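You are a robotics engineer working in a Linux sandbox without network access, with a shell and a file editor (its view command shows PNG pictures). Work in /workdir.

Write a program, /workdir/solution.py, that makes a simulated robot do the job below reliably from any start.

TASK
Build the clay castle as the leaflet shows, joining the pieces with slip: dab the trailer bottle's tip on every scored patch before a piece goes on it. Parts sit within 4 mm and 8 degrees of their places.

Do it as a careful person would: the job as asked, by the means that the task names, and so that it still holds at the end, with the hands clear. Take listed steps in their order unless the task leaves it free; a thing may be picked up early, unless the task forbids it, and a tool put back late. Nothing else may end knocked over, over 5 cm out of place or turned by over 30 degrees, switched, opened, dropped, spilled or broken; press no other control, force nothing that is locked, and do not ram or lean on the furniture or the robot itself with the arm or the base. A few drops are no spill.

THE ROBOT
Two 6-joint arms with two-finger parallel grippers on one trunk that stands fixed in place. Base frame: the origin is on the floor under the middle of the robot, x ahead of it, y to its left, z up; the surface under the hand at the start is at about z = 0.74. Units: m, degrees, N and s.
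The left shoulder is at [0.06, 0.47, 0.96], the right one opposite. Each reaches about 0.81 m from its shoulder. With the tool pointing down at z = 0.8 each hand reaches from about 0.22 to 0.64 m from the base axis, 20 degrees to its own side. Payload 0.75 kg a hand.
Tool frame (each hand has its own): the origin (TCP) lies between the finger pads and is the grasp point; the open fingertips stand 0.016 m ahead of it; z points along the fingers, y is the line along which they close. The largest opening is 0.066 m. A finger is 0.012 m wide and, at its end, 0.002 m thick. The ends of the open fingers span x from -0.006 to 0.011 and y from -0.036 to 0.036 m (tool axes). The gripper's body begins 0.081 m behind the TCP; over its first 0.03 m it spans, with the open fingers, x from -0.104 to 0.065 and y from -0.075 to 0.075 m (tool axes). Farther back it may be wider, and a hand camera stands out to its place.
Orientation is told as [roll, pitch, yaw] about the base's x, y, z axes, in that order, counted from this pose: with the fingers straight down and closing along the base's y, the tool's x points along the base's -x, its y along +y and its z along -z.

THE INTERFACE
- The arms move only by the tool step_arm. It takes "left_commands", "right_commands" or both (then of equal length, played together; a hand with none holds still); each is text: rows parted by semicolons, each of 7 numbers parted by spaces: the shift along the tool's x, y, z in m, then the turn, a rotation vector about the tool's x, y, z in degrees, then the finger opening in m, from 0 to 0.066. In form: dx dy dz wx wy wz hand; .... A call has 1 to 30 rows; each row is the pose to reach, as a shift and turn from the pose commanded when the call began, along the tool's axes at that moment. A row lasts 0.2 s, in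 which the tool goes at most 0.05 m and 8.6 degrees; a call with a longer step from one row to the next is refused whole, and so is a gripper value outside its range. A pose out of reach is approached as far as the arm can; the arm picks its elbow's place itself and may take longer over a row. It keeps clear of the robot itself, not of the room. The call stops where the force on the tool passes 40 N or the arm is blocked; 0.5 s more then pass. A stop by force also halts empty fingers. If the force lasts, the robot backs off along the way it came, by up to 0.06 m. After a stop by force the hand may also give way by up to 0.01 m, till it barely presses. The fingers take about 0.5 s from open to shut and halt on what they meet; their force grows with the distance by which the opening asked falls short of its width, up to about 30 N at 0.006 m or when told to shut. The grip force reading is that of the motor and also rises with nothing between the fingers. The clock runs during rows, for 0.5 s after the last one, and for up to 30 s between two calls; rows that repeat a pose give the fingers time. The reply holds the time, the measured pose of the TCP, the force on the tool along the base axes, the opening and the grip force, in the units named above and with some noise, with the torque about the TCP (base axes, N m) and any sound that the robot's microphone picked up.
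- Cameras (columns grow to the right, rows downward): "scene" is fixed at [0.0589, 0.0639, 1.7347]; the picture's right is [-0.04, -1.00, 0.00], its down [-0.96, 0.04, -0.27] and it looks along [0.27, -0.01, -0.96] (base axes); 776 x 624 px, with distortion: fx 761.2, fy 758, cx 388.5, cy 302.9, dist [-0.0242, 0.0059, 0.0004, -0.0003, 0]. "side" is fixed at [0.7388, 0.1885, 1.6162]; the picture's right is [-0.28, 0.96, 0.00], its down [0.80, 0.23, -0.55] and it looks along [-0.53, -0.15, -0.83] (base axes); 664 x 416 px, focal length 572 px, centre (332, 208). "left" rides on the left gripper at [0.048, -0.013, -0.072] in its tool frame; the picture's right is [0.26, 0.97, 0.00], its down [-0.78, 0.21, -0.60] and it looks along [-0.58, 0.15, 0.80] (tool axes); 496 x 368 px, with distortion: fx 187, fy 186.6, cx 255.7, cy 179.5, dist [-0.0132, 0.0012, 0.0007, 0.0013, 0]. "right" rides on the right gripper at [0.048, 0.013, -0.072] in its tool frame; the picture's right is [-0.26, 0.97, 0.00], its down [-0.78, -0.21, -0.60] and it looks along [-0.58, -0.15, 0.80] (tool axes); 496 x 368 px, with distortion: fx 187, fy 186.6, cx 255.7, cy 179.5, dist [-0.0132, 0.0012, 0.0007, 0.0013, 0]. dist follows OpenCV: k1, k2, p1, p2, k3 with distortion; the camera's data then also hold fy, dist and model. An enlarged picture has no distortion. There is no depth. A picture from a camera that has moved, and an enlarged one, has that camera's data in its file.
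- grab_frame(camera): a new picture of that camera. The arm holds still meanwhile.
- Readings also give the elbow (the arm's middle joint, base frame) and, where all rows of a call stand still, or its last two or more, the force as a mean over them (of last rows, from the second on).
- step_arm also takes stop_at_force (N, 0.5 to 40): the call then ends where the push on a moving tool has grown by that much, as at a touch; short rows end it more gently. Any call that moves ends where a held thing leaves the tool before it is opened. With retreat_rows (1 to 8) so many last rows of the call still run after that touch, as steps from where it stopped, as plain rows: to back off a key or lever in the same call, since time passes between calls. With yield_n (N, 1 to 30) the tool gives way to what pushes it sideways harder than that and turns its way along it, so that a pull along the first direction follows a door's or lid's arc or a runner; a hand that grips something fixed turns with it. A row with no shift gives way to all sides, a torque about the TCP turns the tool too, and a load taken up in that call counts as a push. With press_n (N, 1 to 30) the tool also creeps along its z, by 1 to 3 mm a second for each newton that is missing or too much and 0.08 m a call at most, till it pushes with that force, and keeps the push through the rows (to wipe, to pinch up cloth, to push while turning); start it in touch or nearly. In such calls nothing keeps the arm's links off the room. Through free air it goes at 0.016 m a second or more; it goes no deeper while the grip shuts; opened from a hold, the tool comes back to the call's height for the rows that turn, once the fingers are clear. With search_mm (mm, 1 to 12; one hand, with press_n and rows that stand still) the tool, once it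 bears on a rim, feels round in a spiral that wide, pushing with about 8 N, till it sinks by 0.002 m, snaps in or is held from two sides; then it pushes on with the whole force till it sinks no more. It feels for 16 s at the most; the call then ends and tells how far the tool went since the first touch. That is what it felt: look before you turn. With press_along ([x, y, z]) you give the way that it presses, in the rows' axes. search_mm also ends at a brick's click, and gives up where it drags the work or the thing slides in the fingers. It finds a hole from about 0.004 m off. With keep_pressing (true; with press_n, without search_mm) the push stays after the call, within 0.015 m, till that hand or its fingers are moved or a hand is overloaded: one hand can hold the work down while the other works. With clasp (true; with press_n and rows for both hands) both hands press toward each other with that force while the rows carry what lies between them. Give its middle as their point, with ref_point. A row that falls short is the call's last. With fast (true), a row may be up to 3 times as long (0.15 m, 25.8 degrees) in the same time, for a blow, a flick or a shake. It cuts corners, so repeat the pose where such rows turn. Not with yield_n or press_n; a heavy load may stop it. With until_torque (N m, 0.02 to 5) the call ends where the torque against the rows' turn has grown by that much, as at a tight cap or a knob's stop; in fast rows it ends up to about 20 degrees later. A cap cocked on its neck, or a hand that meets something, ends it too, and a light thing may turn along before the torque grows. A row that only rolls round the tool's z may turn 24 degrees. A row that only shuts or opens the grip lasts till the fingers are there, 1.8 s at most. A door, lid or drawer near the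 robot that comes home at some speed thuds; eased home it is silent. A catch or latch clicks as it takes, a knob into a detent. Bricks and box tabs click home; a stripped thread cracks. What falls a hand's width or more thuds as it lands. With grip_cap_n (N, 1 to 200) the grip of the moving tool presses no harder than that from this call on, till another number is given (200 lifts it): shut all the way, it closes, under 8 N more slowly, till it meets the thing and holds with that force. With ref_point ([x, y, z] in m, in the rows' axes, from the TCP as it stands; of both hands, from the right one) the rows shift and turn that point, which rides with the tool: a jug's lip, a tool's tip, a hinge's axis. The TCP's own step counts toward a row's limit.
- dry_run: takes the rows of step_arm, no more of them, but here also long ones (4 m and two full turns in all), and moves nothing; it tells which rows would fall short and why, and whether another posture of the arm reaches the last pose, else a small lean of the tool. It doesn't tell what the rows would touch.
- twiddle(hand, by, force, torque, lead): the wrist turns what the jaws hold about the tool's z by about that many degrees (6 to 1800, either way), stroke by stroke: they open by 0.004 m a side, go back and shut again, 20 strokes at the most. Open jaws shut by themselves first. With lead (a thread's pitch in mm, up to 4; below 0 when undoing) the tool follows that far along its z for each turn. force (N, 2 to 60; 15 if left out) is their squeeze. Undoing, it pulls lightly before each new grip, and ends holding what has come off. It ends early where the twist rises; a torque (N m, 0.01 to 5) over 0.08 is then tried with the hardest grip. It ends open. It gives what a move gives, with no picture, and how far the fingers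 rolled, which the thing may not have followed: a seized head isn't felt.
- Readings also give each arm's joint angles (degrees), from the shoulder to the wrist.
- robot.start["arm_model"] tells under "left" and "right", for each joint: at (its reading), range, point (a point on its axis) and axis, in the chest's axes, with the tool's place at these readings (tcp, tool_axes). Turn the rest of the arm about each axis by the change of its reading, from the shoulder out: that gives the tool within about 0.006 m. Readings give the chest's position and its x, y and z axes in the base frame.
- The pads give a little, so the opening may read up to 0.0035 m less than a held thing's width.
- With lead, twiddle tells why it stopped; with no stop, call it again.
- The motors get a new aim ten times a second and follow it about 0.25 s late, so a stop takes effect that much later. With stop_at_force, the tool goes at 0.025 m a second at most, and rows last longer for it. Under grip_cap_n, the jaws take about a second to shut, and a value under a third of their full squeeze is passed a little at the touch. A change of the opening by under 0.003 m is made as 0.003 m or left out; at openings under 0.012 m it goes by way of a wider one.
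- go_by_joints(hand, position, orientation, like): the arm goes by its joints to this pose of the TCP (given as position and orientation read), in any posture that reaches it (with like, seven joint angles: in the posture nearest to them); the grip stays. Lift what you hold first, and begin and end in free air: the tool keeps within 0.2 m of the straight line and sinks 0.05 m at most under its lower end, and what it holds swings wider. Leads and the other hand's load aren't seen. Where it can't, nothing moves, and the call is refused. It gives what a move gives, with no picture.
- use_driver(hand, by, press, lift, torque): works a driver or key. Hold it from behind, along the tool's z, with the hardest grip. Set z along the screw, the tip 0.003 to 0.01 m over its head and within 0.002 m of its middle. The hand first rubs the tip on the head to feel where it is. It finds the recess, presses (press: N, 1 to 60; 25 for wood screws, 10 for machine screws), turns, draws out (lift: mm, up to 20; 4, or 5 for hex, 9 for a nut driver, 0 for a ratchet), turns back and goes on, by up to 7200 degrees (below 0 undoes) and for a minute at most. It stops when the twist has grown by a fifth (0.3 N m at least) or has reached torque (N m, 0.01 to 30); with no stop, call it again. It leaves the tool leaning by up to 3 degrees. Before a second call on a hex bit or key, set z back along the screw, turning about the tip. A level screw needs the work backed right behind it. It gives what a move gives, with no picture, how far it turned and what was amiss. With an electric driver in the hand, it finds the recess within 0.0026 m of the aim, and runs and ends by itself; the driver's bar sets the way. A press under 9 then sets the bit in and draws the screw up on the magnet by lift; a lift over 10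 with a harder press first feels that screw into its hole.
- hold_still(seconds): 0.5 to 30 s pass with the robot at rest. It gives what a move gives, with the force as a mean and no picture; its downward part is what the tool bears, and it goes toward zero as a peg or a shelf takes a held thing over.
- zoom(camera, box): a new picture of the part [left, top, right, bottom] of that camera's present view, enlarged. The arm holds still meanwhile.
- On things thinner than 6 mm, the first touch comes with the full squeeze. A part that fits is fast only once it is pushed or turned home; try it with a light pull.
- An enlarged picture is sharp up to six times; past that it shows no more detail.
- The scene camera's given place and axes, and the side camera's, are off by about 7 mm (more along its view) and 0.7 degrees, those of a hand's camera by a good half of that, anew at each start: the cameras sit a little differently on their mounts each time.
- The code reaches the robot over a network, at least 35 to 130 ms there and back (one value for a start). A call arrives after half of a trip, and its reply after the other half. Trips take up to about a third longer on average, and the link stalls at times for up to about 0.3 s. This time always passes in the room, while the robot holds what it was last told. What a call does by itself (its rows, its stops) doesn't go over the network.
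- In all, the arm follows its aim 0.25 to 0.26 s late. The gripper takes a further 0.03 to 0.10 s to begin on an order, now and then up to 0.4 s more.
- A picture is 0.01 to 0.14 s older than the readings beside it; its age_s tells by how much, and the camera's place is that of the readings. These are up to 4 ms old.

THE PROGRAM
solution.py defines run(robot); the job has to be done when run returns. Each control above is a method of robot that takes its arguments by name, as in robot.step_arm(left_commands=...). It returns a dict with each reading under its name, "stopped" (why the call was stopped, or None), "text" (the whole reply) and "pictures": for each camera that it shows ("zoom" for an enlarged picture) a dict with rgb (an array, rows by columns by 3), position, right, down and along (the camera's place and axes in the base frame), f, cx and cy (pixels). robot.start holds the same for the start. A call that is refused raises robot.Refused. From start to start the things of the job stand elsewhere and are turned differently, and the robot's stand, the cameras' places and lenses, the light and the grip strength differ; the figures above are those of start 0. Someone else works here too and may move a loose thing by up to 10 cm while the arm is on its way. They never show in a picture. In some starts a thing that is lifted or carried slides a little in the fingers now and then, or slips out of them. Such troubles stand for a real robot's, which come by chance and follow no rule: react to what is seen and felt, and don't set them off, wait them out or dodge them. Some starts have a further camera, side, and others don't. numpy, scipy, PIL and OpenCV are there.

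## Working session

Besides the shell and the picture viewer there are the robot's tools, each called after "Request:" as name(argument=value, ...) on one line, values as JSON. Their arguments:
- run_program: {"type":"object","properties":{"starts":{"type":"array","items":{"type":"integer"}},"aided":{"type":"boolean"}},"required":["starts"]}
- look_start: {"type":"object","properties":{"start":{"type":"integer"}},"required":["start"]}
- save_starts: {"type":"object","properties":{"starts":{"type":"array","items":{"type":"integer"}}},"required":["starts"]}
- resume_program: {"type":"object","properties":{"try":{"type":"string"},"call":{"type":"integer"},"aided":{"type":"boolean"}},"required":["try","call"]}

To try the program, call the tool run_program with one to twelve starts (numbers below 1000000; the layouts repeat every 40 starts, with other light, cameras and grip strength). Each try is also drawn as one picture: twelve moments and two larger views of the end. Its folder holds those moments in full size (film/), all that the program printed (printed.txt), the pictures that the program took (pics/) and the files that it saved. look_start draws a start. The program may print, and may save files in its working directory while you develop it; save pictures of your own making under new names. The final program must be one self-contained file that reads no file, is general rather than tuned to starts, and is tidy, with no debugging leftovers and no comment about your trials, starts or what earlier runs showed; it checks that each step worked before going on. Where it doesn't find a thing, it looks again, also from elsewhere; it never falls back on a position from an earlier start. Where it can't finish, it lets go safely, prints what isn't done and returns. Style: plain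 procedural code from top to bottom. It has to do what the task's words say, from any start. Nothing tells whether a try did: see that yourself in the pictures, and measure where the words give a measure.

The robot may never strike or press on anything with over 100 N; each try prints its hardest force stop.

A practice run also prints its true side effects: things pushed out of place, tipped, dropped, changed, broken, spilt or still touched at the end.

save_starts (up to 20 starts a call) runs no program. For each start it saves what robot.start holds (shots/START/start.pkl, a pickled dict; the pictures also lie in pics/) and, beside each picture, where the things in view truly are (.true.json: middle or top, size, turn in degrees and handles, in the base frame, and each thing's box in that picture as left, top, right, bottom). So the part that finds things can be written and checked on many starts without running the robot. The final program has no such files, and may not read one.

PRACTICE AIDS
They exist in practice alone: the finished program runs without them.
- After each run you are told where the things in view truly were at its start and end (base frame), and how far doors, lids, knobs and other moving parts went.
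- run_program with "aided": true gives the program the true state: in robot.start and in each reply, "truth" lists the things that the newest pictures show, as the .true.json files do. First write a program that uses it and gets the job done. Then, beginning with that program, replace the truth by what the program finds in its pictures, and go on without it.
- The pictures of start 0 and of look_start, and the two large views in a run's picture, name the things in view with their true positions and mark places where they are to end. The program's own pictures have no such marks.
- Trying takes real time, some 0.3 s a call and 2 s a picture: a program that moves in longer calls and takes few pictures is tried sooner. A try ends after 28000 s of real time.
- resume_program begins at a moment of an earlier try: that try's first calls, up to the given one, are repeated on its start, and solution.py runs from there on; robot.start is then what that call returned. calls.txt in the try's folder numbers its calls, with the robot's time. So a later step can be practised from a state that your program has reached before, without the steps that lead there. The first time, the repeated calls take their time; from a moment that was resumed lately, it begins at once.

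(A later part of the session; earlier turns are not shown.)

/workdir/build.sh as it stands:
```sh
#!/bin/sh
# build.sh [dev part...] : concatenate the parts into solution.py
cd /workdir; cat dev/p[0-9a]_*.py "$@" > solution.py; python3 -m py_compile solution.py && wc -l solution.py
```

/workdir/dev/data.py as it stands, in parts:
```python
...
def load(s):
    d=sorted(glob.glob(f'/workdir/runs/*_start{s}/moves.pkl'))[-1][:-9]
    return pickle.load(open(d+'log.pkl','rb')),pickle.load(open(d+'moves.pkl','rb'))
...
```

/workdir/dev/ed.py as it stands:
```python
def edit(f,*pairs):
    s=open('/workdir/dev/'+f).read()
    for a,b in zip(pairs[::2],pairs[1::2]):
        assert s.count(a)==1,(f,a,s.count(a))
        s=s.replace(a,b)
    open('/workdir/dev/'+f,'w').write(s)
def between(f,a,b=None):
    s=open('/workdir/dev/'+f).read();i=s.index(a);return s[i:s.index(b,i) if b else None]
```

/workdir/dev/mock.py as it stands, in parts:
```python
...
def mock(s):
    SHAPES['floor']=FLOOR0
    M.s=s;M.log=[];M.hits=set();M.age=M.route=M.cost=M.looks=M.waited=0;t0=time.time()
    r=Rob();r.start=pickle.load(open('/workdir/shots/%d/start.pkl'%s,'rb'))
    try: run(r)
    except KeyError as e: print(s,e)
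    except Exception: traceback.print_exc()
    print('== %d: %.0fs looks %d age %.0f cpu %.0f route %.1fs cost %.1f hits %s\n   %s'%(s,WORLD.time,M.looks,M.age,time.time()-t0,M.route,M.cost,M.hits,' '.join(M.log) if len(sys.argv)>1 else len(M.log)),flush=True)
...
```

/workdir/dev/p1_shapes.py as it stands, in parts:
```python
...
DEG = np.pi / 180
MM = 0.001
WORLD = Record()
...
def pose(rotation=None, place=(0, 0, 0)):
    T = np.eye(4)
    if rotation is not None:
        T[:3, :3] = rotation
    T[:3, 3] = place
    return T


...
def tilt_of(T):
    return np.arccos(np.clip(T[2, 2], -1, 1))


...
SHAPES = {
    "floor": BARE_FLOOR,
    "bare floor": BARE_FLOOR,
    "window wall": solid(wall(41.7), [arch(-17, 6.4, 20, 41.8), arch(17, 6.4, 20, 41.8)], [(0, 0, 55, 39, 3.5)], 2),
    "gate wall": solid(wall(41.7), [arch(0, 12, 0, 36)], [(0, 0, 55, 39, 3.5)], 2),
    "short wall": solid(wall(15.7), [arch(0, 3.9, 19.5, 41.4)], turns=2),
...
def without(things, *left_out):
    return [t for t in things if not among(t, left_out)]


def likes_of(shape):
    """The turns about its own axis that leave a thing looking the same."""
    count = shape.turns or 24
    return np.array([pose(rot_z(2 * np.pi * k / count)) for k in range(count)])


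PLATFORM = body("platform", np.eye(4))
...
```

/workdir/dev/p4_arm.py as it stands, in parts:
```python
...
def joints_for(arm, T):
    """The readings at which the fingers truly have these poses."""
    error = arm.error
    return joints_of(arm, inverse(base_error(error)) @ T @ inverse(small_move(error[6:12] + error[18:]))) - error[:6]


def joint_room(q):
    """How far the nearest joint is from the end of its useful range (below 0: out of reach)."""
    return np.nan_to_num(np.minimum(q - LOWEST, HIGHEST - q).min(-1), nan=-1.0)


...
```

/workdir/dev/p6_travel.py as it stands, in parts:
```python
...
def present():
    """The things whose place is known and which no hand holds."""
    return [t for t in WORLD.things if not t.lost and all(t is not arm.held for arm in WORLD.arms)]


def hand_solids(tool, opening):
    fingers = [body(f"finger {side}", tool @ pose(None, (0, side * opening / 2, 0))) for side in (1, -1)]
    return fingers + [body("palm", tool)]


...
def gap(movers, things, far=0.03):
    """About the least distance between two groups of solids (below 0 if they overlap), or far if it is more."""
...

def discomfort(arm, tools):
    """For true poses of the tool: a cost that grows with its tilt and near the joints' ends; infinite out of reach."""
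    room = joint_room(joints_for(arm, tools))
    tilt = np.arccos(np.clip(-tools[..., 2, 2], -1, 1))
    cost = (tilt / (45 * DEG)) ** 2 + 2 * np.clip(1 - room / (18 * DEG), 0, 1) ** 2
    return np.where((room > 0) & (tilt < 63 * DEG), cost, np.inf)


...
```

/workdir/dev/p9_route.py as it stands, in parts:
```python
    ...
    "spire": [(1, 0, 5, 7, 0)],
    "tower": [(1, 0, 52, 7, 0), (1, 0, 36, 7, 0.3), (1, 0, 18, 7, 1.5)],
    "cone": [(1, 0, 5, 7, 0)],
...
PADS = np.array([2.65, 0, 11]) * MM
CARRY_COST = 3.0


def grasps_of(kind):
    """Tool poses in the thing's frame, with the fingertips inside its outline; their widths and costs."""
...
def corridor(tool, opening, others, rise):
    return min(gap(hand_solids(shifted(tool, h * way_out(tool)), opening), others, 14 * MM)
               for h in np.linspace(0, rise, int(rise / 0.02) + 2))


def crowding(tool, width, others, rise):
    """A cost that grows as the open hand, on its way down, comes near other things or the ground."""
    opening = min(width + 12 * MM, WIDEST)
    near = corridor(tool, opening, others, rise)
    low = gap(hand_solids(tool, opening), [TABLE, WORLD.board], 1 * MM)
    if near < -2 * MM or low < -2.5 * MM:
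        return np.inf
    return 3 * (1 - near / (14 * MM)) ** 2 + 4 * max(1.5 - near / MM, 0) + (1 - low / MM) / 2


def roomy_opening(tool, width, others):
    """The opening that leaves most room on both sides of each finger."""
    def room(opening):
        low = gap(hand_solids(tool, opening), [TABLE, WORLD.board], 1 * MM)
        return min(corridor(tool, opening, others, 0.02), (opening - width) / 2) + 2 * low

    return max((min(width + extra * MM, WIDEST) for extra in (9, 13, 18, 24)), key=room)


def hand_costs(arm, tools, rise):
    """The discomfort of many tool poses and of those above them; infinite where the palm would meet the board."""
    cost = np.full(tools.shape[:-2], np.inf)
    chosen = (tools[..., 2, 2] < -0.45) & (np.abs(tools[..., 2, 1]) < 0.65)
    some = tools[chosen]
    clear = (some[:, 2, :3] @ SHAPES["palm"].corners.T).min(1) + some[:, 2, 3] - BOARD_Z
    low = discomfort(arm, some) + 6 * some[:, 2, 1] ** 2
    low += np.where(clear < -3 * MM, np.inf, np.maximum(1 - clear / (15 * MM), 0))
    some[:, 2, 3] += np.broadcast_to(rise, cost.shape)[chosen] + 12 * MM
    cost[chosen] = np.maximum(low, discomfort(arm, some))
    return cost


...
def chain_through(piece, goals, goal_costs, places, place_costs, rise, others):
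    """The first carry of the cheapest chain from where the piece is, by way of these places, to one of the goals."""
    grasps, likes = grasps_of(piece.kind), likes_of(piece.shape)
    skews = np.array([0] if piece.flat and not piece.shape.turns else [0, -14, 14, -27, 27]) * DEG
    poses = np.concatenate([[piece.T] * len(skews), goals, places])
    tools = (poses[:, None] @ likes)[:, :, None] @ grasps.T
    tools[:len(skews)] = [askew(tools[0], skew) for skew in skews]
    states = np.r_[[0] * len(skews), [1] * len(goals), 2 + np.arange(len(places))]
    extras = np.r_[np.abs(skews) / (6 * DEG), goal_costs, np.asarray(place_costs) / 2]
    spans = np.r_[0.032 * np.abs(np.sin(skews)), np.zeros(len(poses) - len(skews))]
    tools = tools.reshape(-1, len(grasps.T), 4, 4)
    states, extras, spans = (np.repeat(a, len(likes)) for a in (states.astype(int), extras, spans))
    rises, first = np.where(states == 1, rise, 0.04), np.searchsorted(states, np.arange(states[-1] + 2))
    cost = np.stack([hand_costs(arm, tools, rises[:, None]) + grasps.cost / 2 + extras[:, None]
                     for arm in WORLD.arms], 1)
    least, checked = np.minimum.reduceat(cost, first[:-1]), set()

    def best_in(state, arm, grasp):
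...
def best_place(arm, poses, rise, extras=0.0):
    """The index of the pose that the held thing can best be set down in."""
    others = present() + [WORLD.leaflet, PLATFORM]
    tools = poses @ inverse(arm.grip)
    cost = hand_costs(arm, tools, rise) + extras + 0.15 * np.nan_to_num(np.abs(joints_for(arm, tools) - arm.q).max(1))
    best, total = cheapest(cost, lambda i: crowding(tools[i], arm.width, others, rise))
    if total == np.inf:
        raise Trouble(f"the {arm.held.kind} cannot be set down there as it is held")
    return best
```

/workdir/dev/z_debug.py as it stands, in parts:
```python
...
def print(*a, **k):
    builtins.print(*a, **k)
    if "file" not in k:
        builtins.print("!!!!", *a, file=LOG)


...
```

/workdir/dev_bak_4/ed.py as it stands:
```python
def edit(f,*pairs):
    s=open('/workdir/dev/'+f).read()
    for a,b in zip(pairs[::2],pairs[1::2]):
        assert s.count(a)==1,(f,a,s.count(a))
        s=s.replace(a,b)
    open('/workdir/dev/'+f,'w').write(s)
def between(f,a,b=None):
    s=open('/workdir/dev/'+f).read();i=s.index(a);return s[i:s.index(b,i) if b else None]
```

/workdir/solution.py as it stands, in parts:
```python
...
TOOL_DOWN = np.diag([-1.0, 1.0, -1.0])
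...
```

```bash
cd /workdir/dev; cp -r /workdir/dev /workdir/dev_bak_5; python3 - <<'EOF'
from ed import *
edit('p6_travel.py','''def discomfort(arm, tools):
    """For true poses of the tool: a cost that grows with its tilt and near the joints' ends; infinite out of reach."""
    room = joint_room(joints_for(arm, tools))
''','''def discomfort(arm, tools, slack=0.0):
    """For true poses of the tool: a cost that grows with its tilt and near the joints' ends; infinite out of reach."""
    room = joint_room(joints_for(arm, tools))
''','(room > 0) & (tilt < 63 * DEG)','(room > -slack) & (tilt < 63 * DEG + slack)')
edit('p9_route.py','def hand_costs(arm, tools, rise):','def hand_costs(arm, tools, rise, slack=0.0):',
'chosen = (tools[..., 2, 2] < -0.45) & (np.abs(tools[..., 2, 1]) < 0.65)','chosen = (tools[..., 2, 2] < slack - 0.45) & (np.abs(tools[..., 2, 1]) < 0.65 + slack)',
'low = discomfort(arm, some) + 6','low = discomfort(arm, some, slack) + 6',
'np.where(clear < -3 * MM, np.inf','np.where(clear < -3 * MM - 0.1 * slack, np.inf',
'np.maximum(low, discomfort(arm, some))','np.maximum(low, discomfort(arm, some, slack))',
'def crowding(tool, width, others, rise):','def crowding(tool, width, others, rise, slack=0.0):',
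'if near < -2 * MM or low < -2.5 * MM:','if near < -2 * MM - slack or low < -2.5 * MM - slack:',
'''    """The index of the pose that the held thing can best be set down in."""''','''    """The index of the pose that the held thing can best be set down in; less strict than the planning was."""''',
'''    cost = hand_costs(arm, tools, rise) + extras + 0.15 * np.nan_to_num(np.abs(joints_for(arm, tools) - arm.q).max(1))
''','''    cost = hand_costs(arm, tools, rise, 2.5 * DEG) + extras
    cost += 0.15 * np.nan_to_num(np.abs(joints_for(arm, tools) - arm.q).max(1))
''','crowding(tools[i], arm.width, others, rise))\n    if total','crowding(tools[i], arm.width, others, rise, 1.5 * MM))\n    if total')
EOF
cat /tmp/det.txt | tail -n +14; python3 - <<'EOF'
import pickle,json,numpy as np
TA=json.load(open('/workdir/truth_all.json'))
e=pickle.load(open('/workdir/runs/036_start68/end.pkl','rb'))
for t in e:
    if 'tool' in t['name'] or 'spoon' in t['name']: print(t)
for k in sorted(TA,key=int):
    for t in TA[k]:
        if ('tool' in t['name'] or 'spoon' in t['name']) and t.get('tilt',0)>8: print(k,{a:b for a,b in t.items() if a not in('box',)})
EOF
```

```text
27 37s [] low [('turret', 1.23), ('short wall', 1.29)]
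28 37s [('tower', 11, 98, 96)] low [('short wall', 1.3), ('tower', 1.38)]
35 34s [] low [('tower', 1.32), ('window wall', 1.34)]
0 {'name': 'wire scoring tool', 'centre': [0.473, 0.259, 0.746], 'size': [0.142, 0.014, 0.012], 'yaw': -86.0, 'tilt': 9, 'foot_top_z': [0.738, 0.753]}
2 {'name': 'wire scoring tool', 'centre': [0.523, 0.159, 0.746], 'size': [0.142, 0.014, 0.012], 'yaw': -86.0, 'tilt': 9, 'foot_top_z': [0.738, 0.753]}
5 {'name': 'wire scoring tool', 'centre': [0.523, 0.159, 0.746], 'size': [0.142, 0.014, 0.012], 'yaw': -86.0, 'tilt': 9, 'foot_top_z': [0.738, 0.753]}
6 {'name': 'wire scoring tool', 'centre': [0.523, 0.259, 0.746], 'size': [0.142, 0.014, 0.012], 'yaw': -86.0, 'tilt': 9, 'foot_top_z': [0.738, 0.753]}
7 {'name': 'wire scoring tool', 'centre': [0.523, 0.209, 0.746], 'size': [0.142, 0.014, 0.012], 'yaw': -86.0, 'tilt': 9, 'foot_top_z': [0.738, 0.753]}
8 {'name': 'wire scoring tool', 'centre': [0.619, 0.209, 0.746], 'size': [0.142, 0.014, 0.012], 'yaw': -86.0, 'tilt': 30, 'foot_top_z': [0.737, 0.755]}
9 {'name': 'wire scoring tool', 'centre': [0.619, 0.309, 0.746], 'size': [0.142, 0.014, 0.012], 'yaw': -86.0, 'tilt': 28, 'foot_top_z': [0.737, 0.754]}
10 {'name': 'wire scoring tool', 'centre': [0.623, 0.159, 0.746], 'size': [0.142, 0.014, 0.012], 'yaw': -86.0, 'tilt': 9, 'foot_top_z': [0.738, 0.753]}
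13 {'name': 'wire scoring tool', 'centre': [0.473, 0.209, 0.746], 'size': [0.142, 0.014, 0.012], 'yaw': -86.0, 'tilt': 9, 'foot_top_z': [0.738, 0.753]}
14 {'name': 'wire scoring tool', 'centre': [0.573, 0.259, 0.746], 'size': [0.142, 0.014, 0.012], 'yaw': -86.0, 'tilt': 9, 'foot_top_z': [0.738, 0.753]}
15 {'name': 'wire scoring tool', 'centre': [0.573, 0.259, 0.746], 'size': [0.142, 0.014, 0.012], 'yaw': -86.0, 'tilt': 9, 'foot_top_z': [0.738, 0.753]}
16 {'name': 'wire scoring tool', 'centre': [0.473, 0.109, 0.746], 'size': [0.142, 0.014, 0.012], 'yaw': -86.0, 'tilt': 9, 'foot_top_z': [0.738, 0.753]}
18 {'name': 'wire scoring tool', 'centre': [0.573, 0.309, 0.746], 'size': [0.142, 0.014, 0.012], 'yaw': -86.0, 'tilt': 9, 'foot_top_z': [0.738, 0.753]}
19 {'name': 'wire scoring tool', 'centre': [0.625, 0.159, 0.746], 'size': [0.142, 0.014, 0.012], 'yaw': -86.0, 'tilt': 25, 'foot_top_z': [0.737, 0.754]}
20 {'name': 'wire scoring tool', 'centre': [0.568, 0.159, 0.746], 'size': [0.142, 0.014, 0.012], 'yaw': -86.0, 'tilt': 35, 'foot_top_z': [0.736, 0.755]}
21 {'name': 'wire scoring tool', 'centre': [0.573, 0.259, 0.746], 'size': [0.142, 0.014, 0.012], 'yaw': -86.0, 'tilt': 9, 'foot_top_z': [0.738, 0.753]}
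25 {'name': 'wire scoring tool', 'centre': [0.573, 0.259, 0.746], 'size': [0.142, 0.014, 0.012], 'yaw': -86.0, 'tilt': 9, 'foot_top_z': [0.738, 0.753]}
28 {'name': 'wire scoring tool', 'centre': [0.518, 0.259, 0.746], 'size': [0.142, 0.014, 0.012], 'yaw': -86.0, 'tilt': 37, 'foot_top_z': [0.736, 0.755]}
29 {'name': 'wire scoring tool', 'centre': [0.565, 0.208, 0.746], 'size': [0.142, 0.014, 0.012], 'yaw': -86.0, 'tilt': 69, 'foot_top_z': [0.737, 0.756]}
30 {'name': 'wire scoring tool', 'centre': [0.473, 0.259, 0.746], 'size': [0.142, 0.014, 0.012], 'yaw': -86.0, 'tilt': 9, 'foot_top_z': [0.738, 0.753]}
31 {'name': 'wire scoring tool', 'centre': [0.573, 0.259, 0.746], 'size': [0.142, 0.014, 0.012], 'yaw': -84.0, 'tilt': 9, 'foot_top_z': [0.738, 0.753]}
32 {'name': 'wire scoring tool', 'centre': [0.626, 0.209, 0.746], 'size': [0.142, 0.014, 0.012], 'yaw': -86.0, 'tilt': 34, 'foot_top_z': [0.736, 0.755]}
34 {'name': 'wire scoring tool', 'centre': [0.623, 0.259, 0.746], 'size': [0.142, 0.014, 0.012], 'yaw': -86.0, 'tilt': 9, 'foot_top_z': [0.738, 0.753]}
35 {'name': 'wire scoring tool', 'centre': [0.472, 0.111, 0.746], 'size': [0.142, 0.014, 0.012], 'yaw': -85.0, 'tilt': 9, 'foot_top_z': [0.738, 0.753]}
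37 {'name': 'wire scoring tool', 'centre': [0.573, 0.309, 0.746], 'size': [0.142, 0.014, 0.012], 'yaw': -86.0, 'tilt': 9, 'foot_top_z': [0.738, 0.753]}
38 {'name': 'wire scoring tool', 'centre': [0.523, 0.159, 0.746], 'size': [0.142, 0.014, 0.012], 'yaw': -86.0, 'tilt': 9, 'foot_top_z': [0.738, 0.753]}
39 {'name': 'wire scoring tool', 'centre': [0.523, 0.259, 0.746], 'size': [0.142, 0.014, 0.012], 'yaw': -86.0, 'tilt': 9, 'foot_top_z': [0.738, 0.753]}
```

```bash
cd /workdir; pkill -f dettest.py; export OMP_NUM_THREADS=1; ./build.sh dev/z_debug.py; cd dev; timeout 560 python3 mock.py 19 32 8 28 29 20 2>&1 | cut -c1-330
```

```text
2662 solution.py
32 'no grasp takes the tower to its place'
== 32: 604s looks 83 age 173 cpu 28 route 3.2s cost 23.4 hits {'floor/bottle'}
   l:win 20>20 l:sho 18>20 l:sho 30>60 B20/121 r:win 20>20* 6 6 l:sho 50>50* 6 6 l:sho 30>30* 6 6 l:gat 40>40* 6 6 B20/121 r:roo 20>20* 6 6 B20/121 r:tur 20>20* 6 6
== 19: 1018s looks 139 age 166 cpu 41 route 0.7s cost 15.1 hits set()
   l:win 30>30 r:sho~ 45>9 B20/121 r:win 10>10* 6 6 r:sho 30>60* 6 6 r:sho 0>0* 6 6 r:gat 40>40* 6 6 B20/121 r:roo 10>10* 6 6 l:tur 21>10 B20/121 r:tur 30>60* 6 6 l:tow 21>0 B20/121 r:spi 10>10* 6 6 l:tow 50>50* 6 6 r:tow 40>50* 6 6 B20/121 r:con 20>20* 6 6 r:con 10>10* 6 6
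784 s: the right hand has no free way
== 8: 1004s looks 137 age 168 cpu 35 route 1.7s cost 7.0 hits {'floor/bottle'}
   l:win 10>10 l:sho 20>20 l:gat 0>0 B20/121 r:win 30>30* 6 6 r:sho 30>30* 6 6 r:sho 20>20* 6 6 l:gat 40>40* 6 6 B20/121 r:roo 20>20* 6 6 B20/121 r:tur 20>20* 6 6 l:tow 19>30 B30/121 r:spi 30>30* 6 6 l:tow 30>30* 6 6 r:tow 40>50 r:tow 10>10* 6 6 B20/121 r:con 40>40* 6 6 r:con 10>10* 6 6
== 28: 941s looks 131 age 162 cpu 36 route 1.3s cost 11.7 hits {'floor/bottle'}
   l:sho 40>50 B20/121 l:win 20>20* 6 6 l:sho 10>10* 6 6 l:sho 40>40* 6 6 l:gat 20>20* 6 6 B20/121 r:roo 10>10* 6 6 B20/121 r:tur 20>20* 6 6 l:tow 4>10 B20/121 r:spi 10>10* 6 6 l:tow 10>10* 6 6 r:tow 33>60* 6 6 B20/121 r:con 20>20* 6 6 r:con 0>0* 6 6
== 29: 968s looks 129 age 179 cpu 33 route 0.7s cost 6.4 hits {'floor/bottle'}
   l:sho 0>0 B20/121 l:win 40>40* 6 6 r:sho 20>20* 6 6 r:sho 0>0* 6 6 l:gat 30>30* 6 6 B20/121 r:roo 10>10* 6 6 B20/121 l:tur 40>40* 6 6 l:tow 0>0 B20/121 r:spi 10>10* 6 6 l:tow 43>60* 6 6 r:tow 10>10* 6 6 B20/121 r:con 20>20* 6 6 r:con 0>0* 6 6
== 20: 901s looks 129 age 167 cpu 46 route 0.6s cost 6.4 hits {'floor/bottle'}
   B20/121 r:win 40>40* 6 6 r:sho 30>30* 6 6 r:sho 30>30* 6 6 r:gat 30>30* 6 6 B20/121 r:roo 40>40* 6 6 B20/121 r:tur 10>10* 6 6 l:tow 0>0 l:tow 10>20 B20/121 r:spi 0>0* 6 6 r:tow 10>10* 6 6 l:tow 40>50* 6 6 B20/121 r:con 0>0* 6 6 r:con 10>10* 6 6
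```

```bash
cd /workdir/dev; export OMP_NUM_THREADS=1; python3 - <<'EOF'
import json
TA=json.load(open('/workdir/truth_all.json'))
for t in TA['32']:
    print(t['name'],t['centre'],t.get('yaw'),t.get('tilt'))
EOF
cat mock.py | cut -c1-220 | head -70; cat /tmp/g19b.py | head -40; ls ../shots/32/pics ../shots/1032/pics 2>/dev/null | head
```

```text
castle floor [0.514, -0.026, 0.753] -176.0 0
gate wall [0.473, 0.12, 0.776] -90.0 0
window wall [0.545, 0.105, 0.776] -90.0 0
short wall [0.369, 0.126, 0.776] -161.0 0
round tower [0.521, 0.258, 0.783] 164.0 0
cone roof [0.377, -0.178, 0.769] -74.0 0
short wall [0.634, 0.193, 0.757] 97.0 92
round tower [0.416, 0.222, 0.783] -92.0 0
cone roof [0.497, -0.155, 0.769] 162.0 0
battlement roof [0.525, -0.248, 0.758] -90.0 0
square turret [0.377, 0.018, 0.762] -23.0 0
pyramid spire [0.421, -0.328, 0.765] -115.0 0
clay pieces board [0.465, -0.07, 0.744] -90.0 0
slip trailer bottle [0.495, -0.355, 0.829] -90.0 0
trailer stand [0.495, -0.355, 0.786] -90.0 0
wire scoring tool [0.626, 0.209, 0.746] -86.0 34
exec(open('/workdir/dev/dbg.py').read())
import traceback
TA=json.load(open('/workdir/truth_all.json'))
MOUNT={'right':pose(Rotation.from_matrix([[-.2563,-.7753,-.5772],[.9666,-.2058,-.1528],[0,-.5971,.8022]]).as_matrix(),(.0483,.0129,-.0723))}
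M=Record();FLOOR0=SHAPES["floor"]
class Rob:
    class Refused(Exception): pass
    def hold_still(s,seconds): WORLD.time+=seconds;M.waited+=seconds;return None
def take_readings(r):
    if r is not None:
        WORLD.time=0
        for arm in WORLD.arms: arm.q=joints_of(arm,read_pose(r,arm));arm.opening=.066
def drive(arm,legs):
    if not min(joint_room(g) for g,_ in legs)>-5*DEG: raise Trouble('cannot reach '+str([(g/DEG).round() for g,_ in legs]))
    last=arm.q
    for goal,rows in legs:
        tw=twist_between(links(arm,last)[2],links(arm,goal)[2])
        rows=max(rows,int(max(np.linalg.norm(tw[:3])/0.04,np.linalg.norm(tw[3:])/(7.5*DEG),np.abs(goal-last).max()/(7.5*DEG)))+1)
        WORLD.time+=.2*rows
        if WORLD.leaflet is not None:
          for q in steps_between(arm,last,goal):
            for t in present()+[WORLD.leaflet]:
                g=gap(with_load(arm,tool_at(arm,q)),[t],.001)
                if g<-0.0032 and not(arm.held is WORLD.bottle and t is WORLD.stand): M.hits.add('%s/%s'%(t.kind,arm.held.kind if arm.held else '-'))
        last=goal
    WORLD.time+=.6;arm.q=last;arm.parked=False
def set_fingers(arm,o):
    arm.asked=float(np.clip(o,0,WIDEST));arm.opening=o if o else M.width;WORLD.time+=1.2
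def send(*a): WORLD.time+=.7
def measure_castle(arm,side):
    floor=WORLD.floor;go_view(arm,apply(floor.T,[0,0,.5*floor.shape.height]),.15+.5*floor.shape.height,UP+.4*side*floor.T[:3,1],apply(floor.T,FLOOR_ENDS));M.log.append(str(unseen_from(arm,tool_at(arm),apply(floor.T,FLOOR
def is_bare(*a): return False
def find_fingers(arm): return True
def look(arm,focus,points,least=.5,rivals=(),widest=1):
    WORLD.time+=.8;arm.looks+=1;M.looks+=1
    for t in focus: t.known=True
def touch_down(arm,tool,before=()):
    settle(arm,joints_for(arm,tool),before,touch=True);return 0
_pick=pick
def pick(piece,c):
    M.width=c.width;M.log.append('%s:%s%s %.0f'%(c.arm.name[0],piece.kind[:3],'~'*int(c.span>c.width),tilt_of(piece.T@c.grasp@pose(TOOL_DOWN))/DEG));_pick(piece,c)
_release=release
def release(arm,place):
    M.log[-1]+='>%.0f'%(tilt_of(tool_at(arm)@pose(TOOL_DOWN))/DEG)
    if arm.held is WORLD.bottle: M.log[-1]='B%.0f/%.0f'%(np.arccos(-arm.grip[2,2])/DEG,np.linalg.norm(arm.grip[:3,3])*1000)
    _release(arm,place)
_join=join
def join(arm,step):
    M.age=max(M.age,WORLD.time+12-min(p.dabbed for p in step.patches));_join(arm,step);M.log[-1]+='*'
_route=route
def route(*a):
    t=time.time();r=_route(*a);M.route=max(M.route,time.time()-t);M.cost=max(M.cost,r.cost if r else 0);WORLD.time+=time.time()-t;return r
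_bc=bottle_carry
def bottle_carry(*a):
    t=time.time();r=_bc(*a);M.route=max(M.route,time.time()-t);WORLD.time+=time.time()-t;return r
def find_things():
    for arm in WORLD.arms: park(arm)
    if WORLD.leaflet is not None: return
    TB=truth_bodies(TA[str(M.s)],True)
    if os.path.exists('/workdir/dev/full%d.pkl'%M.s): TB=truth_bodies(pickle.load(open('/workdir/dev/full%d.pkl'%M.s,'rb')),True)
    if not any(t.kind=='stand' for t in TB):
        c=find_board(view_of(WORLD.robot.start['pictures']['scene'])).T[:3,3]+[.03,-.285,0];c[2]=BOARD_Z
        TB+=[body('stand',pose(None,c)),body('bottle',pose(None,c)@IN_STAND)]
        for t in TB[-2:]: t.tilt=0;t.c=c
    st=[t for t in TB if t.kind=='stand'][0]
    WORLD.board=([t for t in TB if t.kind=='board']+[body('board',pose(rot_z(-90*DEG),(st.c[0]-.03,st.c[1]+.285,TABLE_Z)))])[0];WORLD.leaflet=body('leaflet',WORLD.board.T@pose(None,(0.021,0.1615,0)));WORLD.fixtures+=[WOR
    det=[body(k,T) for k,T,fl in pickle.load(open('/tmp/det%d.pkl'%M.s,'rb'))[2]] if os.path.exists('/tmp/det%d.pkl'%M.s) else []
    for t in WORLD.things:
        c=[b for b in TB if b.kind==t.kind]
        if not c: print(M.s,'no',t.kind);continue
exec(open('/workdir/dev/rp.py').read())
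args,truth=load_look('036_start99',22)
p=[t for t in WORLD.pieces if t.kind=='short wall' and tilt_of(t.T)>.5][0]
st=WORLD.rounds[0][1];goal=WORLD.floor.T@st.place
loose=sorted(without(WORLD.pieces,p),key=lambda t:np.linalg.norm(middle_of(t)-middle_of(p)))
for n in range(5):
    t0=time.time();c=route(p,[goal],[0],st.rise,without(present(),p,*loose[:n]))
    print(n,[t.kind for t in loose[:n]],c and (c.arm.name,round(c.cost,1),c.last,(joints_for(c.arm,p.T@c.grasp)/DEG).round(),(p.T@c.grasp)[:3,2:].T,c.span),'%.1fs'%(time.time()-t0))
../shots/1032/pics:
000_left.json
000_left.png
000_left.true.json
000_right.json
000_right.png
000_right.true.json
000_scene.json
000_scene.png
000_scene.true.json
```

```bash
cd /workdir/dev; export OMP_NUM_THREADS=1; tail -n +71 mock.py | cut -c1-260; cat > /tmp/m32.py <<'EOF'
src=open('/workdir/dev/mock.py').read().split("if __name__")[0]
exec(src)
_bn=bring_near
def bring_near(piece,goal,rise,ghosts=()):
    if piece.kind in('tower','cone'):
        grasps,likes=grasps_of(piece.kind),likes_of(piece.shape)
        tools=(goal@likes)[:,None]@grasps.T
        others=without(present(),piece)+list(ghosts)+[WORLD.leaflet,PLATFORM]
        for arm in WORLD.arms:
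            c=hand_costs(arm,tools,rise);idx=np.argwhere(c<np.inf)
            r=sorted([(round(corridor(tools[i,j],grasps.width[j]+.012,others,rise)/MM,1),round(c[i,j],1),round(tilt_of(tools[i,j]@pose(TOOL_DOWN))/DEG),round(tools[i,j][2,3],3)) for i,j in idx],reverse=True)
            print(piece.kind,goal[:3,3].round(3),arm.name,len(idx),[tuple(map(float,x)) for x in r[:4]])
    return _bn(piece,goal,rise,ghosts)
one(32)
EOF
python3 /tmp/m32.py 2>&1 | cut -c1-250
```

```text
        b=c[0];TB=without(TB,b);T=b.T
        if b.tilt>=3:
            d=[x for x in det if x.kind==t.kind]
            R=min(d,key=lambda x:np.linalg.norm(middle_of(x)-b.c)).T[:3,:3] if d else T[:3,:3]@rot_x(b.tilt*DEG)
            if abs(np.arccos(R[2,2])/DEG-b.tilt)>abs(180-np.arccos(R[2,2])/DEG-b.tilt): R=R@rot_x(np.pi)
            if t.kind=='turret' and abs(np.arccos(R[2,2])/DEG-b.tilt)>20: R=R@rot_x(np.pi/2)
            T=pose(R,b.c-R@t.shape.middle);T[2,3]+=max(0,TABLE_Z-((T[2,:3]@t.shape.corners.T).min()+T[2,3]))
        t.T=T;t.lost=False;t.flat=b.tilt<3;t.sure=t.flat;t.rivals=[];t.known=True
_bn=bring_near
def bring_near(piece,goal,rise,ghosts=()):
    try: return _bn(piece,goal,rise,ghosts)
    except Trouble as e:
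        if 'no grasp' in str(e):
            piece.lost=False;r=WORLD.robot;WORLD.robot=None;pickle.dump((vars(WORLD),piece,goal,rise,ghosts),open('/tmp/ng%d.pkl'%M.s,'wb'));WORLD.robot=r;raise KeyError(str(e))
        raise
def mock(s):
    SHAPES['floor']=FLOOR0
    M.s=s;M.log=[];M.hits=set();M.age=M.route=M.cost=M.looks=M.waited=0;t0=time.time()
    r=Rob();r.start=pickle.load(open('/workdir/shots/%d/start.pkl'%s,'rb'))
    try: run(r)
    except KeyError as e: print(s,e)
    except Exception: traceback.print_exc()
    print('== %d: %.0fs looks %d age %.0f cpu %.0f route %.1fs cost %.1f hits %s\n   %s'%(s,WORLD.time,M.looks,M.age,time.time()-t0,M.route,M.cost,M.hits,' '.join(M.log) if len(sys.argv)>1 else len(M.log)),flush=True)
if __name__=='__main__':
    from multiprocessing import Pool
    Pool(2).map(mock,[int(a) for a in sys.argv[1:]] or range(40),1)
Traceback (most recent call last):
  File "/tmp/m32.py", line 14, in <module>
    one(32)
    ^^^
NameError: name 'one' is not defined. Did you mean: 'None'?
```

```bash
cd /workdir/dev; export OMP_NUM_THREADS=1; sed -i 's/^one(32)/mock(32)/; s/_bn=bring_near/_bn2=bring_near/; s/return _bn(/return _bn2(/' /tmp/m32.py; python3 /tmp/m32.py 2>&1 | cut -c1-250
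```

```text
tower [ 0.583 -0.028  0.758] left 30 [(-4.9, 2.7, 60.0, 0.817), (-4.9, 2.5, 50.0, 0.818), (-4.9, 2.4, 50.0, 0.814), (-5.0, 3.5, 60.0, 0.812)]
tower [ 0.583 -0.028  0.758] right 79 [(-4.9, 2.3, 60.0, 0.817), (-4.9, 1.8, 50.0, 0.818), (-4.9, 1.8, 50.0, 0.814), (-5.0, 3.1, 60.0, 0.812)]
32 'no grasp takes the tower to its place'
== 32: 603s looks 83 age 173 cpu 27 route 3.1s cost 23.4 hits {'floor/bottle'}
   24
```

```bash
cd /workdir/dev; export OMP_NUM_THREADS=1; cat > /tmp/m33.py <<'EOF'
exec(open('/workdir/dev/dbg.py').read())
w,piece,goal,rise,ghosts=pickle.load(open('/tmp/ng32.pkl','rb'));vars(WORLD).update(w);SHAPES['floor']=WORLD.floor.shape
grasps,likes=grasps_of(piece.kind),likes_of(piece.shape)
tools=(goal@likes)[:,None]@grasps.T
others=without(present(),piece)+list(ghosts)+[WORLD.leaflet,PLATFORM]
print(len(likes),len(grasps.T),WORLD.floor.T[:3,3])
for arm in WORLD.arms:
    c=hand_costs(arm,tools,rise);idx=np.argwhere(c<np.inf)
    r=sorted([(corridor(tools[i,j],grasps.width[j]+.012,others,rise),i,j) for i,j in idx],reverse=True)
    for g,i,j in r[:40:5]:
        T=tools[i,j]
        print(arm.name,round(g/MM,1),T[:3,2].round(2),T[:3,1].round(2),T[:3,3].round(3),[(t.kind,[round(gap([h],[t])/MM,1) for h in hand_solids(T,grasps.width[j]+.012)]) for t in others if corridor(T,grasps.width[j]+.012,[t],rise)<0])
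EOF
python3 /tmp/m33.py 2>&1 | cut -c1-250; grep -n "^def likes_of" -A8 p1_shapes.py; grep -n "^def finger\|\"palm\"\|finger " -A3 p1_shapes.py | head -40
```

```text
24 108 [ 0.514 -0.032  0.748]
left -4.9 [ 0.28 -0.82 -0.5 ] [0.95 0.33 0.  ] [ 0.58  -0.022  0.817] [('floor', [30.0, np.float64(-4.9), np.float64(25.4)]), ('spire', [30.0, np.float64(-2.7), np.float64(24.7)])]
left -7.7 [ 0.25 -0.72 -0.64] [-0.95 -0.33  0.  ] [ 0.58  -0.019  0.798] [('floor', [np.float64(-7.7), np.float64(28.4), np.float64(15.0)]), ('spire', [np.float64(0.3), 30.0, np.float64(10.9)])]
left -10.6 [ 0.43 -0.64 -0.64] [0.83 0.56 0.  ] [ 0.58  -0.023  0.818] [('floor', [30.0, np.float64(-9.3), np.float64(9.5)]), ('spire', [30.0, np.float64(-10.6), np.float64(6.8)])]
left -13.4 [ 0.78 -0.38 -0.5 ] [-0.44 -0.9   0.  ] [ 0.574 -0.024  0.812] [('floor', [np.float64(-9.7), np.float64(14.7), np.float64(-12.6)]), ('spire', [np.float64(-6.0), 30.0, np.float64(-13.4)])]
left -16.8 [ 0.49 -0.42 -0.77] [0.66 0.75 0.  ] [ 0.58  -0.025  0.803] [('floor', [np.float64(23.7), np.float64(-11.8), np.float64(-3.3)]), ('spire', [30.0, np.float64(-10.1), np.float64(-16.8)])]
left -20.9 [ 0.69 -0.34 -0.64] [0.44 0.9  0.  ] [ 0.578 -0.025  0.784] [('floor', [np.float64(10.4), np.float64(-10.4), np.float64(-20.2)]), ('spire', [30.0, np.float64(-6.6), np.float64(-20.9)])]
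right -4.9 [ 0.17  0.85 -0.5 ] [-0.98  0.19  0.  ] [ 0.581 -0.034  0.817] [('floor', [np.float64(-4.9), 30.0, np.float64(25.4)]), ('spire', [np.float64(-2.7), 30.0, np.float64(24.7)])]
right -5.0 [ 0.17  0.85 -0.5 ] [ 0.98 -0.19  0.  ] [ 0.581 -0.037  0.812] [('floor', [30.0, np.float64(-4.9), np.float64(25.4)]), ('spire', [30.0, np.float64(1.8), np.float64(22.8)])]
right -7.7 [ 0.12  0.63 -0.77] [ 0.98 -0.19  0.  ] [ 0.581 -0.035  0.799] [('floor', [np.float64(28.2), np.float64(-7.7), np.float64(18.2)]), ('spire', [30.0, np.float64(-6.0), np.float64(3.9)])]
right -9.7 [ 0.38  0.78 -0.5 ] [-0.9   0.44  0.  ] [ 0.58  -0.033  0.801] [('floor', [np.float64(-9.1), np.float64(28.9), np.float64(-1.2)]), ('spire', [np.float64(-6.5), 30.0, np.float64(0.3)])]
right -10.5 [ 0.41  0.28 -0.87] [-0.56  0.83  0.  ] [ 0.581 -0.029  0.819] [('floor', [np.float64(-7.8), np.float64(13.7), np.float64(-2.4)]), ('spire', [np.float64(-10.4), 30.0, np.float64(-10.5)])]
right -10.6 [ 0.33  0.38 -0.87] [-0.75  0.66  0.  ] [ 0.581 -0.029  0.819] [('floor', [np.float64(-7.8), np.float64(23.4), np.float64(7.6)]), ('spire', [np.float64(-9.3), 30.0, np.float64(-5.1)])]
right -13.6 [ 0.34  0.69 -0.64] [ 0.9  -0.44  0.  ] [ 0.579 -0.035  0.798] [('floor', [np.float64(28.4), np.float64(-10.4), np.float64(1.6)]), ('cone', [30.0, 30.0, np.float64(-13.6)]), ('spire', [30.0, np.float64(-9.3), np.float64(-3.5)])]
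right -15.9 [ 0.61  0.21 -0.77] [-0.33  0.95  0.  ] [ 0.579 -0.029  0.819] [('floor', [np.float64(-6.1), np.float64(5.2), np.float64(-7.6)]), ('spire', [np.float64(-7.2), np.float64(24.1), np.float64(-15.9)])]
241:def likes_of(shape):
242-    """The turns about its own axis that leave a thing looking the same."""
243-    count = shape.turns or 24
244-    return np.array([pose(rot_z(2 * np.pi * k / count)) for k in range(count)])
245-
246-
247-PLATFORM = body("platform", np.eye(4))
248-TABLE = body("table", np.eye(4))
177:def finger(side):
178-    def level(z, xs, ys):
179-        return [(x, side * y, z) for x in xs for y in ys]
180-
--
210:    "finger 1": solid(finger(1)),
211:    "finger -1": solid(finger(-1)),
212:    "palm": solid([block((-42, 42), (-80, 80), (-118, -76)), block((35, 73), (-33, 33), (-110, -64)),
213-                   block((-121, -30), (-29, 29), (-145, -88)), block((-40, 40), (-45, 45), (-250, -110))]),
214-    "board": solid([block((-330, 330), (-117.4, 117.4), (0, 8))], turns=2),
215-}
```

```bash
cd /workdir/dev; export OMP_NUM_THREADS=1; python3 - <<'EOF'
import json
TA=json.load(open('/workdir/truth_all.json'))
print([(k,t['centre'][:2],t['yaw']) for k in sorted(TA,key=int) for t in TA[k] if t['name']=='castle floor' and abs(abs(t['yaw'])-90)>25])
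print([ (t['centre'],t['yaw']) for t in json.load(open('/workdir/shots/1032/pics/000_scene.true.json')) if t['name']=='castle floor'] if 0 else '')
EOF
sed -i 's/^grasps,likes=/PINCHES["tower"]+=[(1,0,63,5,1),(1,0,67,4,2.5)]\ngrasps,likes=/; s/r\[:40:5\]/r[:18:3]/; s/\[round(gap(\[h\],\[t\])\/MM,1)/[round(float(gap([h],[t])\/MM),1)/' /tmp/m33.py; python3 /tmp/m33.py 2>&1 | cut -c1-250; sed -n 150,209p p1_shapes.py
```

```text
[('0', [0.365, 0.042], 0.0), ('32', [0.514, -0.026], -176.0)]

24 170 [ 0.514 -0.032  0.748]
left -2.1 [ 0.25 -0.72 -0.64] [0.95 0.33 0.  ] [ 0.58  -0.021  0.835] [('floor', [30.0, -0.9, 30.0]), ('spire', [30.0, -2.1, 30.0])]
left -4.1 [ 0.28 -0.82 -0.5 ] [0.95 0.33 0.  ] [ 0.58  -0.019  0.833] [('floor', [30.0, -4.1, 30.0]), ('spire', [30.0, -1.7, 30.0])]
left -4.9 [ 0.25 -0.72 -0.64] [-0.95 -0.33  0.  ] [ 0.58  -0.019  0.814] [('floor', [-4.9, 30.0, 28.0]), ('spire', [-3.9, 30.0, 19.3])]
left -5.2 [ 0.25 -0.72 -0.64] [-0.95 -0.33  0.  ] [ 0.579 -0.018  0.826] [('floor', [-5.2, 30.0, 30.0]), ('spire', [-2.8, 30.0, 26.2])]
left -7.7 [ 0.25 -0.72 -0.64] [0.95 0.33 0.  ] [ 0.581 -0.023  0.802] [('floor', [28.4, -7.7, 17.7]), ('spire', [30.0, -5.2, 11.1])]
left -8.7 [ 0.28 -0.82 -0.5 ] [0.95 0.33 0.  ] [ 0.58  -0.022  0.783] [('floor', [10.9, -8.7, 9.8]), ('spire', [30.0, 11.3, 10.8])]
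right -2.1 [ 0.15  0.75 -0.64] [-0.98  0.19  0.  ] [ 0.581 -0.035  0.835] [('floor', [-0.9, 30.0, 30.0]), ('spire', [-2.1, 30.0, 30.0])]
right -3.2 [ 0.15  0.75 -0.64] [ 0.98 -0.19  0.  ] [ 0.581 -0.038  0.831] [('floor', [30.0, -3.2, 30.0]), ('spire', [30.0, -2.1, 28.8])]
right -3.8 [ 0.76  0.05 -0.64] [ 0.07 -1.    0.  ] [ 0.572 -0.028  0.831] [('floor', [-2.0, -2.0, 7.5]), ('spire', [10.2, 10.2, -3.8])]
right -4.9 [ 0.15  0.75 -0.64] [ 0.98 -0.19  0.  ] [ 0.581 -0.036  0.814] [('floor', [30.0, -4.9, 28.0]), ('spire', [30.0, -3.9, 19.3])]
right -5.0 [ 0.12  0.63 -0.77] [ 0.98 -0.19  0.  ] [ 0.581 -0.035  0.815] [('floor', [30.0, -4.8, 30.0]), ('spire', [30.0, -5.0, 15.2])]
right -5.1 [ 0.17  0.85 -0.5 ] [-0.98  0.19  0.  ] [ 0.581 -0.036  0.829] [('floor', [-5.1, 30.0, 30.0]), ('spire', [-2.3, 30.0, 30.0])]
        sharp.append(np.ones(len(line), bool))
    corners = np.vstack([p.corners for p in parts])
    pierced = np.arange(sum(len(e) for e in ends)) >= sum(len(p.ends) for p in parts)
    middle = (corners.min(0) + corners.max(0)) / 2
    return Record(parts=parts, ends=np.vstack(ends), faces=np.vstack(faces), sharp=np.concatenate(sharp),
                  corners=corners, pierced=pierced, middle=middle,
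                  middles=np.array([p.middle for p in parts]), radii=np.array([p.radius for p in parts]),
                  radius=np.linalg.norm(corners - middle, axis=1).max(),
                  height=corners[:, 2].max(), openings=openings, turns=turns,
                  scored=np.array(scored, float).reshape(-1, 5) * MM)


def floor_plate():
    outline = [(sx * (79 + 15.6 * np.cos(a)), sy * (24.1 + 15.6 * np.sin(a)))
               for sx in (-1, 1) for sy in (-1, 1) for a in np.linspace(0, np.pi / 2, 5)]
    return convex([(x, y, z) for x, y in outline for z in (0, 9.2)])


def wall(half_length):
    return [block((-half_length, half_length), (-4.8, 4.8), (0, 54.8))]


def bottle(z):
    return [lathed([(16, z + 60), (19.2, z + 64.8), (19.2, z + 133.4), (16.1, z + 137.7)]),
            lathed([(10, z + 54), (10, z + 60)], 16), lathed([(1.5, z), (4.8, z + 54)], 12)]


def finger(side):
    def level(z, xs, ys):
        return [(x, side * y, z) for x in xs for y in ys]

    waist = level(-28, (-17.4, 16.6), (4, 20.9))
    return [convex(level(16, (-2.4, 7.7), (0, 1.45)) + waist),
            convex(waist + level(-55, (-32, 28), (5, 26)) + level(-81, (-32, 28), (5, 26)))]


BARE_FLOOR = solid([floor_plate(), block((-14.6, 14.6), (-52.5, -39), (0, 5))], turns=1,
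                   scored=[(0, 22, 10, 41, 4), (-37, 0, 10, 4, 14), (37, 0, 10, 4, 14), (-27.7, -22, 10, 13.5, 4),
                           (27.7, -22, 10, 13.5, 4), (-68.3, 0, 10, 12, 12), (68.3, 0, 10, 12, 12)])
SHAPES = {
    "floor": BARE_FLOOR,
    "bare floor": BARE_FLOOR,
    "window wall": solid(wall(41.7), [arch(-17, 6.4, 20, 41.8), arch(17, 6.4, 20, 41.8)], [(0, 0, 55, 39, 3.5)], 2),
    "gate wall": solid(wall(41.7), [arch(0, 12, 0, 36)], [(0, 0, 55, 39, 3.5)], 2),
    "short wall": solid(wall(15.7), [arch(0, 3.9, 19.5, 41.4)], turns=2),
    "roof": solid([block((-43.7, 43.7), (-28.8, 28.8), (0, 9.2))]
                  + [block((31 * sx, 43.4 * sx), (15.8 * sy, 28.4 * sy), (9.2, 18.3))
                     for sx in (-1, 1) for sy in (-1, 1)], scored=[(0, 0, 10, 12, 12)], turns=2),
    "turret": solid([block((-14.7, 14.7), (-14.7, 14.7), (0, 27.8))], scored=[(0, 0, 28, 12, 12)], turns=4),
    "spire": solid([convex([(r * sx, r * sy, z) for r, z in ((18, 0), (18, 10), (0.6, 34))
                            for sx in (-1, 1) for sy in (-1, 1)])], turns=4),
    "tower": solid([lathed([(17.9, 0), (17.9, 69.5)])], scored=[(0, 0, 70, 11, 11)]),
    "cone": solid([lathed([(22.1, 0), (22.1, 9.4), (1.2, 40.6)])]),
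    "bottle": solid(bottle(0)),
    "bottle but its tip": solid(bottle(0)[:2] + [lathed([(2.2, 11), (4.8, 54)], 12)]),
    "stand": solid([lathed([(32.2, 0), (24.6, 76.2)])]),
    "bottle in stand": solid([lathed([(32.2, 0), (24.6, 76.2)])] + bottle(12)[:1]),
    "leaflet": solid([convex([(x, y + d, z) for x in (-210, 210) for y, z in ((0, 0), (147, 261)) for d in (0, 4)])]),
    "platform": solid([block((-300, 180), (-800, 800), (600, 840))]),
    "table": solid([block((0, 1000), (-900, 900), (600, 739))]),
```

```bash
cd /workdir/dev; export OMP_NUM_THREADS=1; python3 - <<'EOF'
from ed import *
edit('p9_route.py','(1, 0, 36, 7, 0.3), (1, 0, 18, 7, 1.5)],','(1, 0, 36, 7, 0.3), (1, 0, 18, 7, 1.5), (1, 0, 62, 5, 2.5), (1, 0, 67, 4, 4)],',
'for extra in (9, 13, 18, 24)), key=room)','for extra in (7, 10, 13, 18, 24)), key=room)',
'''    spans = np.r_[0.032 * np.abs(np.sin(skews)), np.zeros(len(poses) - len(skews))]''','''    spans = np.r_[0.032 * np.abs(np.sin(skews)), [-LETTING_GO] * len(goals), np.zeros(len(places))]''',
'crowding(tools[i], arm.width, others, rise, 1.5 * MM))','crowding(tools[i], arm.width - LETTING_GO, others, rise, 1.5 * MM))',
'CARRY_COST = 3.0\n','CARRY_COST = 3.0\nLETTING_GO = 3 * MM  # The fingers need to open this much less to let go than to come down around a thing.\n')
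EOF
timeout 560 python3 mock.py 32 0 2>&1 | cut -c1-400
```

```text
== 0: 890s looks 124 age 164 cpu 38 route 1.4s cost 8.5 hits set()
   B20/121 l:win 0>0* 6 6 l:sho 0>0* 6 6 l:sho 0>0* 6 6 l:gat 0>0* 6 6 B20/121 r:roo 20>20* 6 6 B20/121 l:tur 10>10* 6 6 B20/121 r:spi 20>20* 6 6 l:tow 10>10* 6 6 l:tow 0>0* 6 6 r:con 0>0 B20/121 r:con 0>0* 6 6 r:con 30>30* 6 6
== 32: 971s looks 132 age 173 cpu 40 route 3.2s cost 23.4 hits {'floor/bottle'}
   l:win 20>20 l:sho 18>20 l:sho 30>60 B20/121 r:win 20>20* 6 6 l:sho 50>50* 6 6 l:sho 30>30* 6 6 l:gat 40>40* 6 6 B20/121 r:roo 20>20* 6 6 B20/121 r:tur 20>20* 6 6 B30/121 r:spi 40>40* 6 6 l:tow 50>50* 6 6 l:tow 30>30* 6 6 B20/121 r:con 40>40* 6 6 r:con 10>10* 6 6
```

```bash
cd /workdir; ./build.sh dev/z_debug.py; free -m | head -2
```

```text
2663 solution.py
               total        used        free      shared  buff/cache   available
Mem:            3984         378        3305          13         543        3605
```

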